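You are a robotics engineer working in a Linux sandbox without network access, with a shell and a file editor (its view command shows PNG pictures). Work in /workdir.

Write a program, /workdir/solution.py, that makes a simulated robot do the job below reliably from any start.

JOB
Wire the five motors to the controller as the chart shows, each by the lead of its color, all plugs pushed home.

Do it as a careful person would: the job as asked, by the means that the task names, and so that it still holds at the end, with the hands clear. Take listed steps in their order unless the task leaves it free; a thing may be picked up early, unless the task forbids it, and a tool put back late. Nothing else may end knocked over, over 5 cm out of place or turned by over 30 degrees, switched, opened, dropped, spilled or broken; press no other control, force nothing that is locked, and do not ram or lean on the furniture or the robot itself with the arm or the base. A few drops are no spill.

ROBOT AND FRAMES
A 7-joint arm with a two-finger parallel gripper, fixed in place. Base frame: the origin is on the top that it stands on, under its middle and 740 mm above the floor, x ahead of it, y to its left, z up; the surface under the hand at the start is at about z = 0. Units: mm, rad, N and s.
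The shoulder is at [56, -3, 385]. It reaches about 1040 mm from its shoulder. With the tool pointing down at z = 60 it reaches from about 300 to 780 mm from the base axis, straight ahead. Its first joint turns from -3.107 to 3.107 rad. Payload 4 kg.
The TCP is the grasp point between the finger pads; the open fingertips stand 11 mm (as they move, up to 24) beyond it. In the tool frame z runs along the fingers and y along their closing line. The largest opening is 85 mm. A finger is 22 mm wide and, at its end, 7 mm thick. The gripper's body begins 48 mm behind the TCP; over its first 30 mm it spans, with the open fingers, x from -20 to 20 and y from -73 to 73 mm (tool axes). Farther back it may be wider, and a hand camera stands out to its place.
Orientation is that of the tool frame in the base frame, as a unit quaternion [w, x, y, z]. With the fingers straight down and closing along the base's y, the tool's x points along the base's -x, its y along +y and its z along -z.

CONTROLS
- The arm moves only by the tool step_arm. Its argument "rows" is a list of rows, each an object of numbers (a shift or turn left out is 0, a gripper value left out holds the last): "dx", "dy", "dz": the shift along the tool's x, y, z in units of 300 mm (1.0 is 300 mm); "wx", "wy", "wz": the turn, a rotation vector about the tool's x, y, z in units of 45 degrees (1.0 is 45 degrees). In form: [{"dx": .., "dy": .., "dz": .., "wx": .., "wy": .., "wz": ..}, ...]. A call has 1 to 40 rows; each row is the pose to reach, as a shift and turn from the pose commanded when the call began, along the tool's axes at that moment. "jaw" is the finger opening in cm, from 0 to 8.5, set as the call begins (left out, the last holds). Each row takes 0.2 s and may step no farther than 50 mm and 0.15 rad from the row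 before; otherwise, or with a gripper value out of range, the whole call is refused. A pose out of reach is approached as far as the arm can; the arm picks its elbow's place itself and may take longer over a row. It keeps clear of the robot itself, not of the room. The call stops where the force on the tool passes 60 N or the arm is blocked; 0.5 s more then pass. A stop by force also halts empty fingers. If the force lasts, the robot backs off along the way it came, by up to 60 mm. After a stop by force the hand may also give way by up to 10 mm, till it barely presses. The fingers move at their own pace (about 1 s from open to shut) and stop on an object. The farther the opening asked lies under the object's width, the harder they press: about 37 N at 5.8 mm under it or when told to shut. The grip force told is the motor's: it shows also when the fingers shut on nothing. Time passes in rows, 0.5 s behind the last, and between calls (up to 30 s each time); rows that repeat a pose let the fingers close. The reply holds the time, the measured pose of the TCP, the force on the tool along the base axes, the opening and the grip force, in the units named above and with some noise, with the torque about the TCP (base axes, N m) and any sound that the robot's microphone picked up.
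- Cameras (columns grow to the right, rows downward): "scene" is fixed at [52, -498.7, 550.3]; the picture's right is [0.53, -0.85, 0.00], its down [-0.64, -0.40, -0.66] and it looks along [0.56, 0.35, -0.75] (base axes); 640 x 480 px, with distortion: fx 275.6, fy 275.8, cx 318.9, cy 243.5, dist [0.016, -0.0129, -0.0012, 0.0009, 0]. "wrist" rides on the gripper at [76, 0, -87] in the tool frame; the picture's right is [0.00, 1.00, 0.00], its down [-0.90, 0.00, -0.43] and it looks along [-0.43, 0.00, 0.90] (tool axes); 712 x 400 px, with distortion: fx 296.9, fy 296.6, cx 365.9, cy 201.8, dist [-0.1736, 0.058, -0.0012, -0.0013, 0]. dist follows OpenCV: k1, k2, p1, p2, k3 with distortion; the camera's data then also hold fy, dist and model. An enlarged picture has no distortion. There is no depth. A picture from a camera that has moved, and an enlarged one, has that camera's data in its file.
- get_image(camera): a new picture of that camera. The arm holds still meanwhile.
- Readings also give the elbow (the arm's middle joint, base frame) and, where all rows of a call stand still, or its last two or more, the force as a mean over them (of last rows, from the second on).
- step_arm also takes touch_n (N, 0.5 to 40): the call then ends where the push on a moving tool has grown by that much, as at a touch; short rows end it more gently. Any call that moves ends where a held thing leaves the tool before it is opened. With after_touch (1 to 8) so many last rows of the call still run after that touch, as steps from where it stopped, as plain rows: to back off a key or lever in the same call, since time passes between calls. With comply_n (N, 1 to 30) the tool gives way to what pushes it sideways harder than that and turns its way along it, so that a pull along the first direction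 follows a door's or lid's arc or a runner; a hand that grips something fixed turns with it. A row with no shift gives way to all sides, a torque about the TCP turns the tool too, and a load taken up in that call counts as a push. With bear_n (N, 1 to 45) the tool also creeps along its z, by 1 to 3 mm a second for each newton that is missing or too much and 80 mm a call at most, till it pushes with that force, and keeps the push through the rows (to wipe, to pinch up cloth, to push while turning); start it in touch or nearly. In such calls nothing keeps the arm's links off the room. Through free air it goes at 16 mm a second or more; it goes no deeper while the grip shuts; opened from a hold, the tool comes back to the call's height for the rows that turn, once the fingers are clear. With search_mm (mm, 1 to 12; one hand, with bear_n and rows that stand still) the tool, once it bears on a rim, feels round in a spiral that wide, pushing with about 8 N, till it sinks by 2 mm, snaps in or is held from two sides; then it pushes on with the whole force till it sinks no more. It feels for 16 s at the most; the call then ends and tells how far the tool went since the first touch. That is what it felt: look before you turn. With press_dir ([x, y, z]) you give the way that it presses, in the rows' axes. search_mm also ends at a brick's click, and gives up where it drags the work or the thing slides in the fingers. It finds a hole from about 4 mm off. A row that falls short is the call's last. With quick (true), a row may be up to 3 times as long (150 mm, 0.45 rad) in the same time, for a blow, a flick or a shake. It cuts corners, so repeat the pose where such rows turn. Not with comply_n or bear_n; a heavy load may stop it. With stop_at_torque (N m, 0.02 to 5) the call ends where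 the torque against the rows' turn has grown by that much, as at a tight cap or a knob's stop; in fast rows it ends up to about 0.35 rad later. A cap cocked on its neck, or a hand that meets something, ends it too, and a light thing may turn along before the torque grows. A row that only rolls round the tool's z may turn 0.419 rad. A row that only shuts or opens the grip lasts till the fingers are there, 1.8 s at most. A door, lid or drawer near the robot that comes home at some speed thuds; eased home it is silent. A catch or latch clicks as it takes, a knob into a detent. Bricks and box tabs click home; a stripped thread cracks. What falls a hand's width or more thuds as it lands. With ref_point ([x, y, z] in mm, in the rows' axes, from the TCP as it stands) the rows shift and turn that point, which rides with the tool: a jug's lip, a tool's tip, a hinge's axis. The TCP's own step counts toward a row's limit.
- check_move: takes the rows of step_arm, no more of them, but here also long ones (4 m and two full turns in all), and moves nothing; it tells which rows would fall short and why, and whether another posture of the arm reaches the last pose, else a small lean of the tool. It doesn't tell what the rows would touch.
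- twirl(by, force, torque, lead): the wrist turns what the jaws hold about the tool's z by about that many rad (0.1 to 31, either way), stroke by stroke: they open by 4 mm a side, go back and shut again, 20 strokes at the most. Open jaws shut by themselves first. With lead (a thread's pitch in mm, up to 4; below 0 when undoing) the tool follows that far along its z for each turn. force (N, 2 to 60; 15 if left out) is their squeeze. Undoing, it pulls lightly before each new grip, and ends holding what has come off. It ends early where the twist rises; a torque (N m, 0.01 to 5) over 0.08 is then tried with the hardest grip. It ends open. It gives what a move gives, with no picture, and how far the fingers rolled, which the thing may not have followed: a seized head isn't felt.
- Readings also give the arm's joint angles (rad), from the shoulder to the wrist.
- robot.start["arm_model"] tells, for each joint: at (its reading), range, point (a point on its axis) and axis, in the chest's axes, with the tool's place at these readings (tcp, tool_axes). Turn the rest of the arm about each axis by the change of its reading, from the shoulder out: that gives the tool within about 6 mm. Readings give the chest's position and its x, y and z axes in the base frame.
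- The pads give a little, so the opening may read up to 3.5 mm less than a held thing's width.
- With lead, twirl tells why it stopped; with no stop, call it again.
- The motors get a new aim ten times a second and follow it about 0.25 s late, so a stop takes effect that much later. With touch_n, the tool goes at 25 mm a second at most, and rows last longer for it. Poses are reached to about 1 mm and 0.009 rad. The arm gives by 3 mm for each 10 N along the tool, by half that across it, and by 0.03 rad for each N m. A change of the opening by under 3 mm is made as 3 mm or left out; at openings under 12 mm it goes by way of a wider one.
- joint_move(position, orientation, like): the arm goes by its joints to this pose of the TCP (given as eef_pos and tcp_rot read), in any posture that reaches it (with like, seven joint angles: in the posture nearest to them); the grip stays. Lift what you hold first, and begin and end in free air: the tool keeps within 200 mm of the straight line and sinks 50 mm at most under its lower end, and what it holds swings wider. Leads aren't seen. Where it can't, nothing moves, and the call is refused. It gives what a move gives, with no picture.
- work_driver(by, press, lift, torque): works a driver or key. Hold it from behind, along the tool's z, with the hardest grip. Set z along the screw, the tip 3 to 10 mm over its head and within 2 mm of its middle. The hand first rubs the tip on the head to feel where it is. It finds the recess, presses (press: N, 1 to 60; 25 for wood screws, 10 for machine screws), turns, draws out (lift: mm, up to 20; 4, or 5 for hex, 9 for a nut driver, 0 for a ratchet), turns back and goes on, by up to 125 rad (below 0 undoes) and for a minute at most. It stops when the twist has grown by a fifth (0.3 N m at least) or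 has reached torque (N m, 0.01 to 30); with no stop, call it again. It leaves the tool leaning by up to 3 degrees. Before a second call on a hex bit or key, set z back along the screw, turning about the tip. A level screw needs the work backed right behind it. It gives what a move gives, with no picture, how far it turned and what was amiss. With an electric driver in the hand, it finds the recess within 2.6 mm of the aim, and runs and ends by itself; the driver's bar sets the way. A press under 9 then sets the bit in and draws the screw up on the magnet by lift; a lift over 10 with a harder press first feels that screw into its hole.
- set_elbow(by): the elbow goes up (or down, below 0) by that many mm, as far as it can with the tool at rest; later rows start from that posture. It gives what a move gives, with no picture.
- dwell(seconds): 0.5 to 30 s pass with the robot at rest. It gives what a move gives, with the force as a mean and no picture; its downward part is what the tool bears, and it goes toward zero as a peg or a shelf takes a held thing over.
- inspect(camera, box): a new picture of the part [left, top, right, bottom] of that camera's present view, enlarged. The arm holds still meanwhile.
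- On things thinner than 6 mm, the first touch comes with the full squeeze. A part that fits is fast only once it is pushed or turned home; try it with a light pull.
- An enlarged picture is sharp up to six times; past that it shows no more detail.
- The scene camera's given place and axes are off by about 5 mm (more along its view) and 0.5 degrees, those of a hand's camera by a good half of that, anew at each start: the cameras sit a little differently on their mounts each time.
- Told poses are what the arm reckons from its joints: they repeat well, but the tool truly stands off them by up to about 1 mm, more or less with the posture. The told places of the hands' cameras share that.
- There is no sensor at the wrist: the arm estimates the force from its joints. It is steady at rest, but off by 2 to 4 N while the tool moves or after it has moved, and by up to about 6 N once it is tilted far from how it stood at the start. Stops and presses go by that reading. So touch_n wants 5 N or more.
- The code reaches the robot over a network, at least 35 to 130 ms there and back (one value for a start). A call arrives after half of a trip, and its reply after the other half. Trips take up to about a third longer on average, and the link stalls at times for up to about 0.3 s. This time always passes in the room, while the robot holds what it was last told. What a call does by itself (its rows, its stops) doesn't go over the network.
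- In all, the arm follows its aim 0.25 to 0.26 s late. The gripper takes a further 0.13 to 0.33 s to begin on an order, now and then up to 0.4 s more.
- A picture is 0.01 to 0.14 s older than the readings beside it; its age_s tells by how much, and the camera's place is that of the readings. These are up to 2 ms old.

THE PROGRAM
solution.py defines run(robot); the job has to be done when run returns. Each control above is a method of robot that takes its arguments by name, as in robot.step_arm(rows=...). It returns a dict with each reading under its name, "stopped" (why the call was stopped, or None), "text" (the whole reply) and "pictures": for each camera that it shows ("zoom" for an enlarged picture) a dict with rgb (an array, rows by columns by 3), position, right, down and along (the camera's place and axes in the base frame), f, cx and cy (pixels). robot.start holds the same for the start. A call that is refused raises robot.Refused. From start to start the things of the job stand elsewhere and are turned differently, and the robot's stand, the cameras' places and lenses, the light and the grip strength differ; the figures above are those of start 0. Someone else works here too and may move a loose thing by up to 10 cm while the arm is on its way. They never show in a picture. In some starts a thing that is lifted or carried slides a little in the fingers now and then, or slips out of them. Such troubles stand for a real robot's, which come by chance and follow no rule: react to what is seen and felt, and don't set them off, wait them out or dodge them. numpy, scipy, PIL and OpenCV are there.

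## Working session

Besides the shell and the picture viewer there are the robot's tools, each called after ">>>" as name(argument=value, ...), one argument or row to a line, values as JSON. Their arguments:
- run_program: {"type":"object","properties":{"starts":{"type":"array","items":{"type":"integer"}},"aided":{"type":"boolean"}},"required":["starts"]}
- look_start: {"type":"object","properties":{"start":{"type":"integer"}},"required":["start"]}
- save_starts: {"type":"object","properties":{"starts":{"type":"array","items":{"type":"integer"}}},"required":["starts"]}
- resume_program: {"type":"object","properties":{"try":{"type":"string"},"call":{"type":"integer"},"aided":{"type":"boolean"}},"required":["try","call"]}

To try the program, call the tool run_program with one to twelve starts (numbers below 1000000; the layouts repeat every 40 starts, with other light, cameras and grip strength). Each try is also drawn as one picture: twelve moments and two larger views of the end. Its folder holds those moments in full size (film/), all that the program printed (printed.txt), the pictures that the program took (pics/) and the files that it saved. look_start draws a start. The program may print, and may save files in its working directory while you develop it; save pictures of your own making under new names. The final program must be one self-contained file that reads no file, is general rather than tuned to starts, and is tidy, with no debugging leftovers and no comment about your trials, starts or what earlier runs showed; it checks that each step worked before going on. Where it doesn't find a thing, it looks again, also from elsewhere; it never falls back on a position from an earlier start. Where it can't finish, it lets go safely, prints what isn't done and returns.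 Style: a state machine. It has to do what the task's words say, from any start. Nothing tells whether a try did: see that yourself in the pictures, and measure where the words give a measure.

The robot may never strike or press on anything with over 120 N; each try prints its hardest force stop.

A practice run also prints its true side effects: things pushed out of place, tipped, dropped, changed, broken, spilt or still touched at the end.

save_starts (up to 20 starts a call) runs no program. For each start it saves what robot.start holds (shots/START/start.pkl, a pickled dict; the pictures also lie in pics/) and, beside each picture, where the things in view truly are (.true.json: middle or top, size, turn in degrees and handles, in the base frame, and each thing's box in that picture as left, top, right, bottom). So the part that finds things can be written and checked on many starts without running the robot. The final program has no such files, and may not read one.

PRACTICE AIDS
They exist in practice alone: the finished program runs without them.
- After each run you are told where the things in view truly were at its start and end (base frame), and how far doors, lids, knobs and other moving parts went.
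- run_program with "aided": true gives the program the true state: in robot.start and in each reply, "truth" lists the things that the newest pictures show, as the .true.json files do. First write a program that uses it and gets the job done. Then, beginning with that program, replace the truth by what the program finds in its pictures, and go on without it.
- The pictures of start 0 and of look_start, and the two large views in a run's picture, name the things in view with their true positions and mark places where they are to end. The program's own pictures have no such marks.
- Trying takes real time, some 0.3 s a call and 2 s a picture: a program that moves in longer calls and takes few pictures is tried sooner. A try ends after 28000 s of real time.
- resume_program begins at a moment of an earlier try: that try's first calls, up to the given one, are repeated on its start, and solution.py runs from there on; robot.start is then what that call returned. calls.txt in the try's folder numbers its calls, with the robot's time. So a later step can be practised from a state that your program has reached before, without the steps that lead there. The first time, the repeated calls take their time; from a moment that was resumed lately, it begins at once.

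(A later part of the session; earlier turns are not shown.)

View /workdir/v/w201.png

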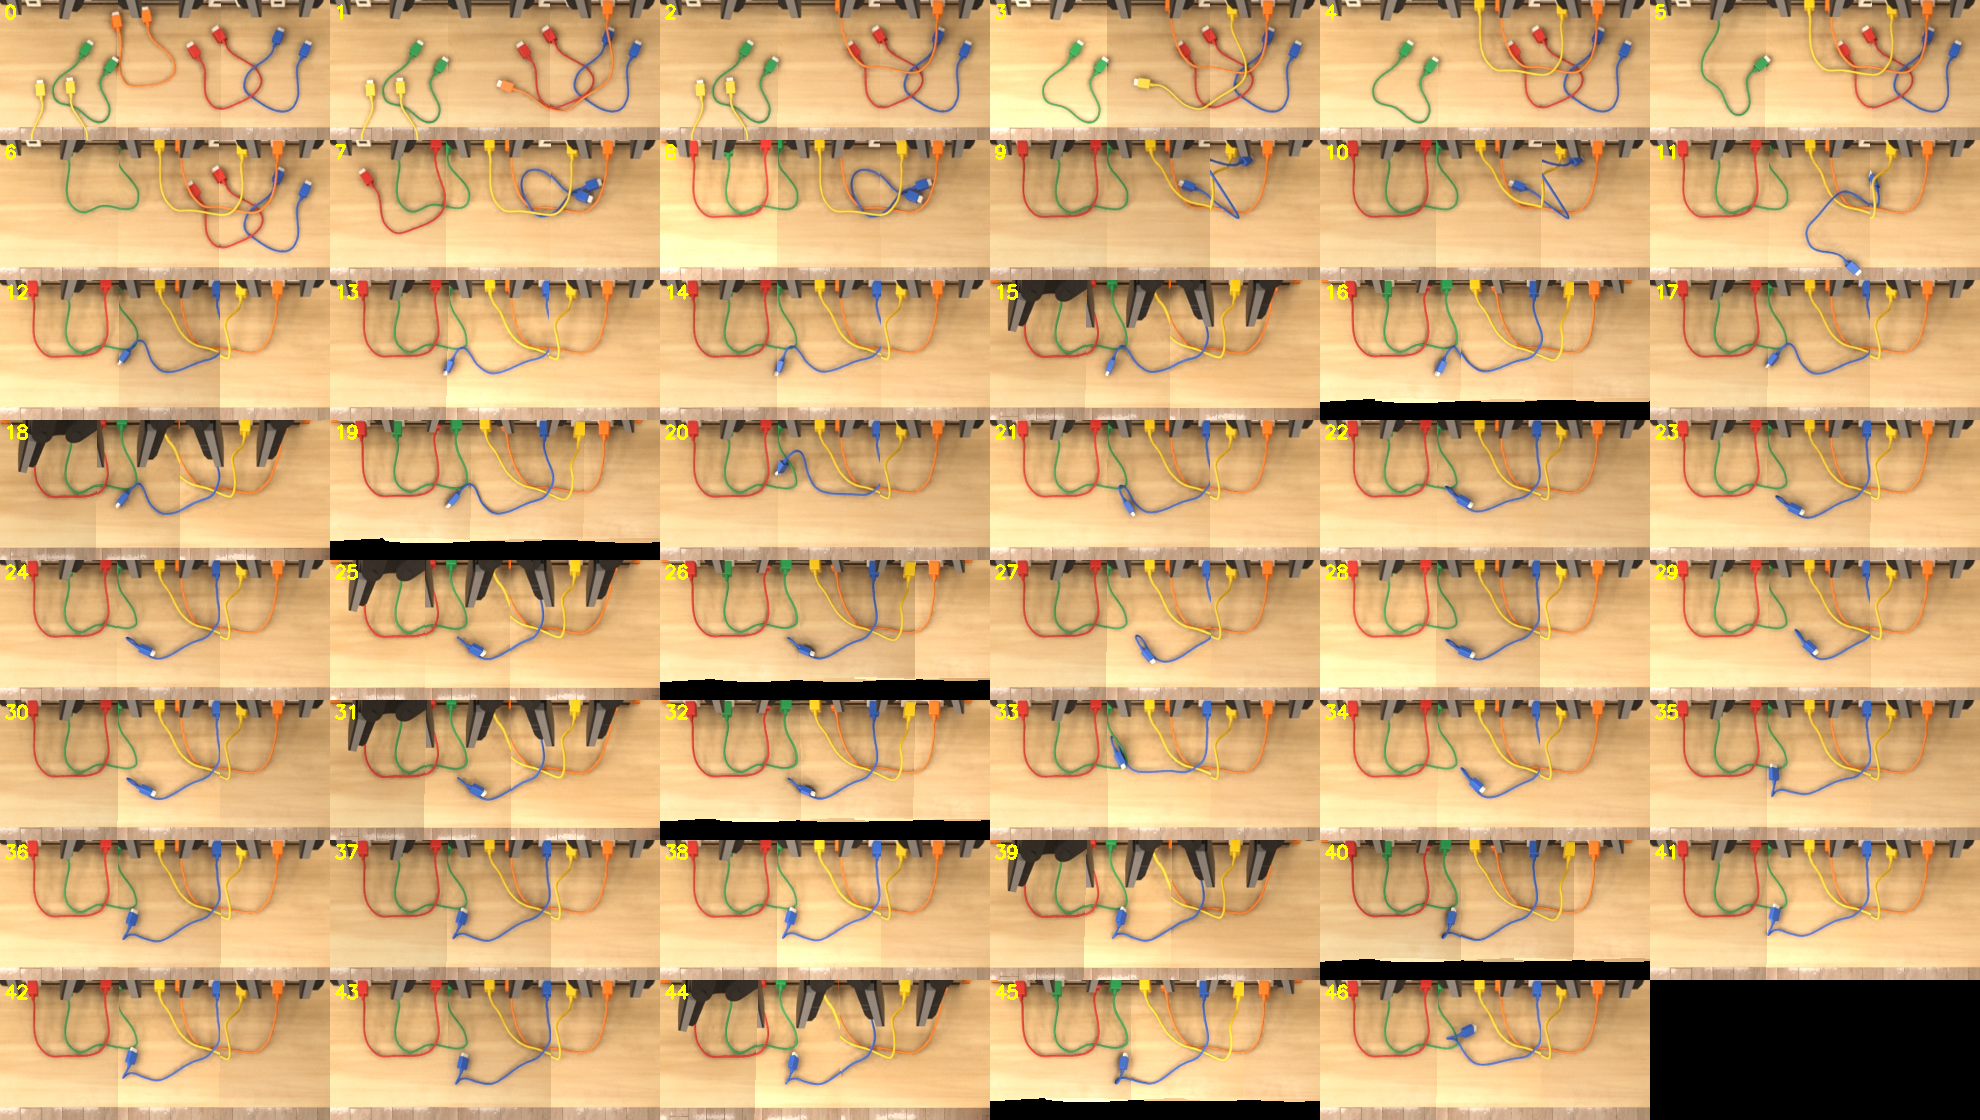

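View /workdir/v/w249.png

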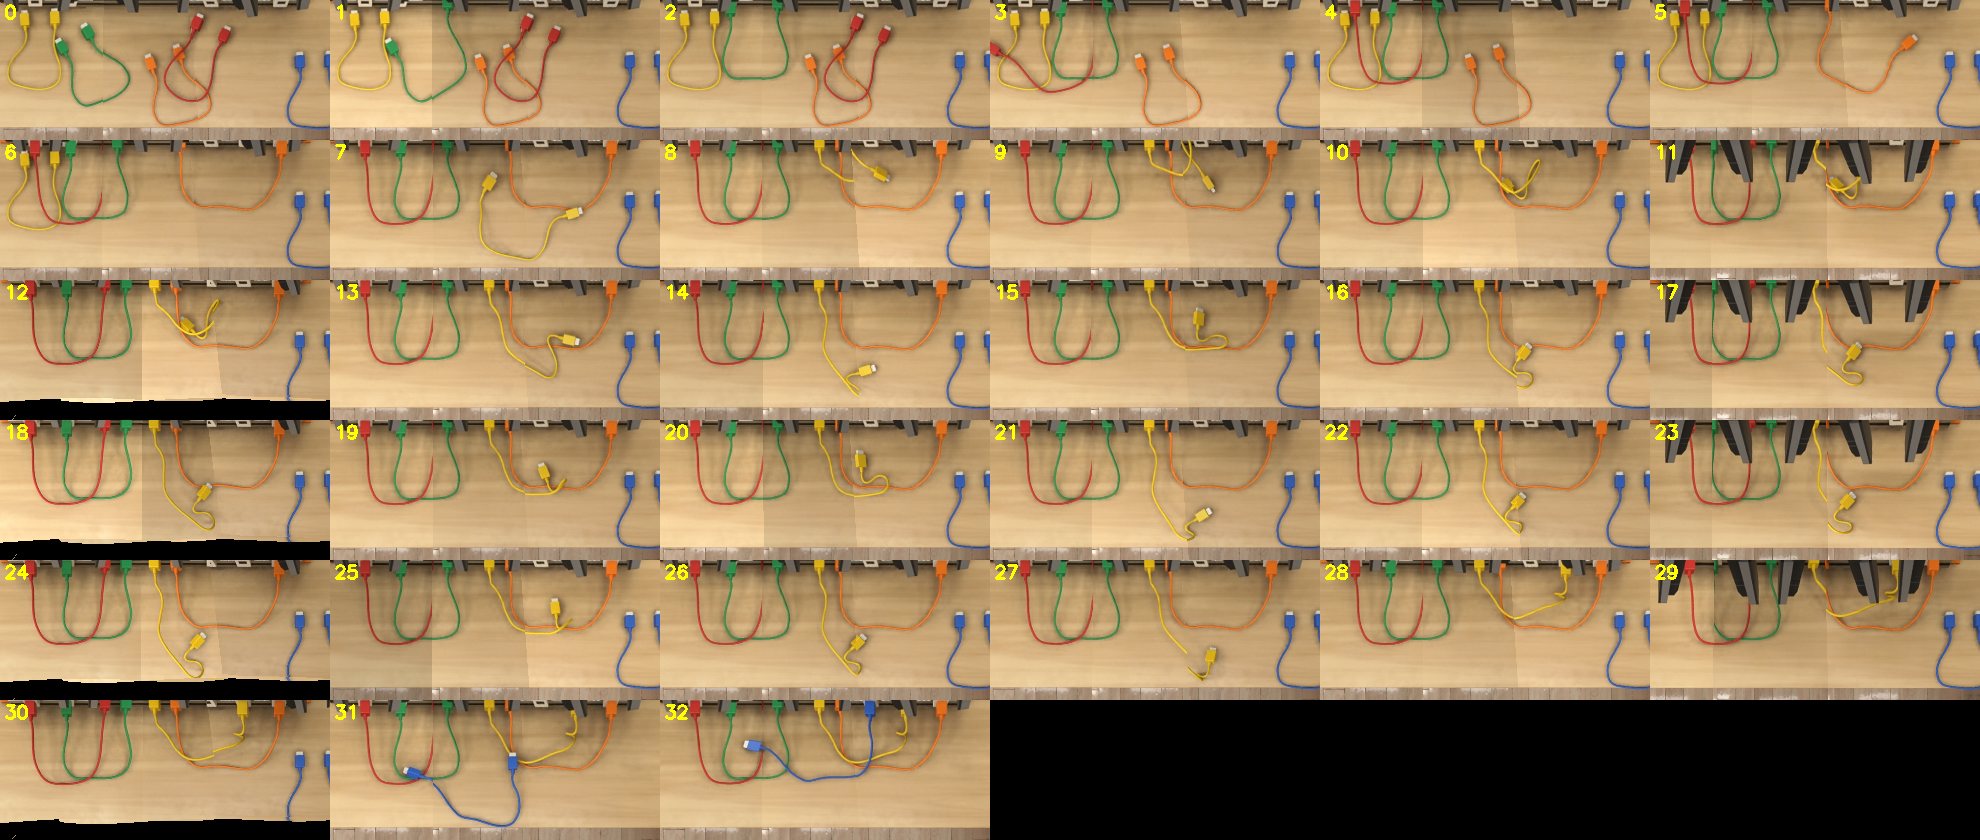

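```bash
cd /workdir; cmp solution.py runs/070_start201/solution.py && echo "identical to the tested file"; grep -nE "open\(|pickle|imread|np\.load|truth" solution.py || echo "no file reads, no aids"
```

```text
identical to the tested file
no file reads, no aids
```

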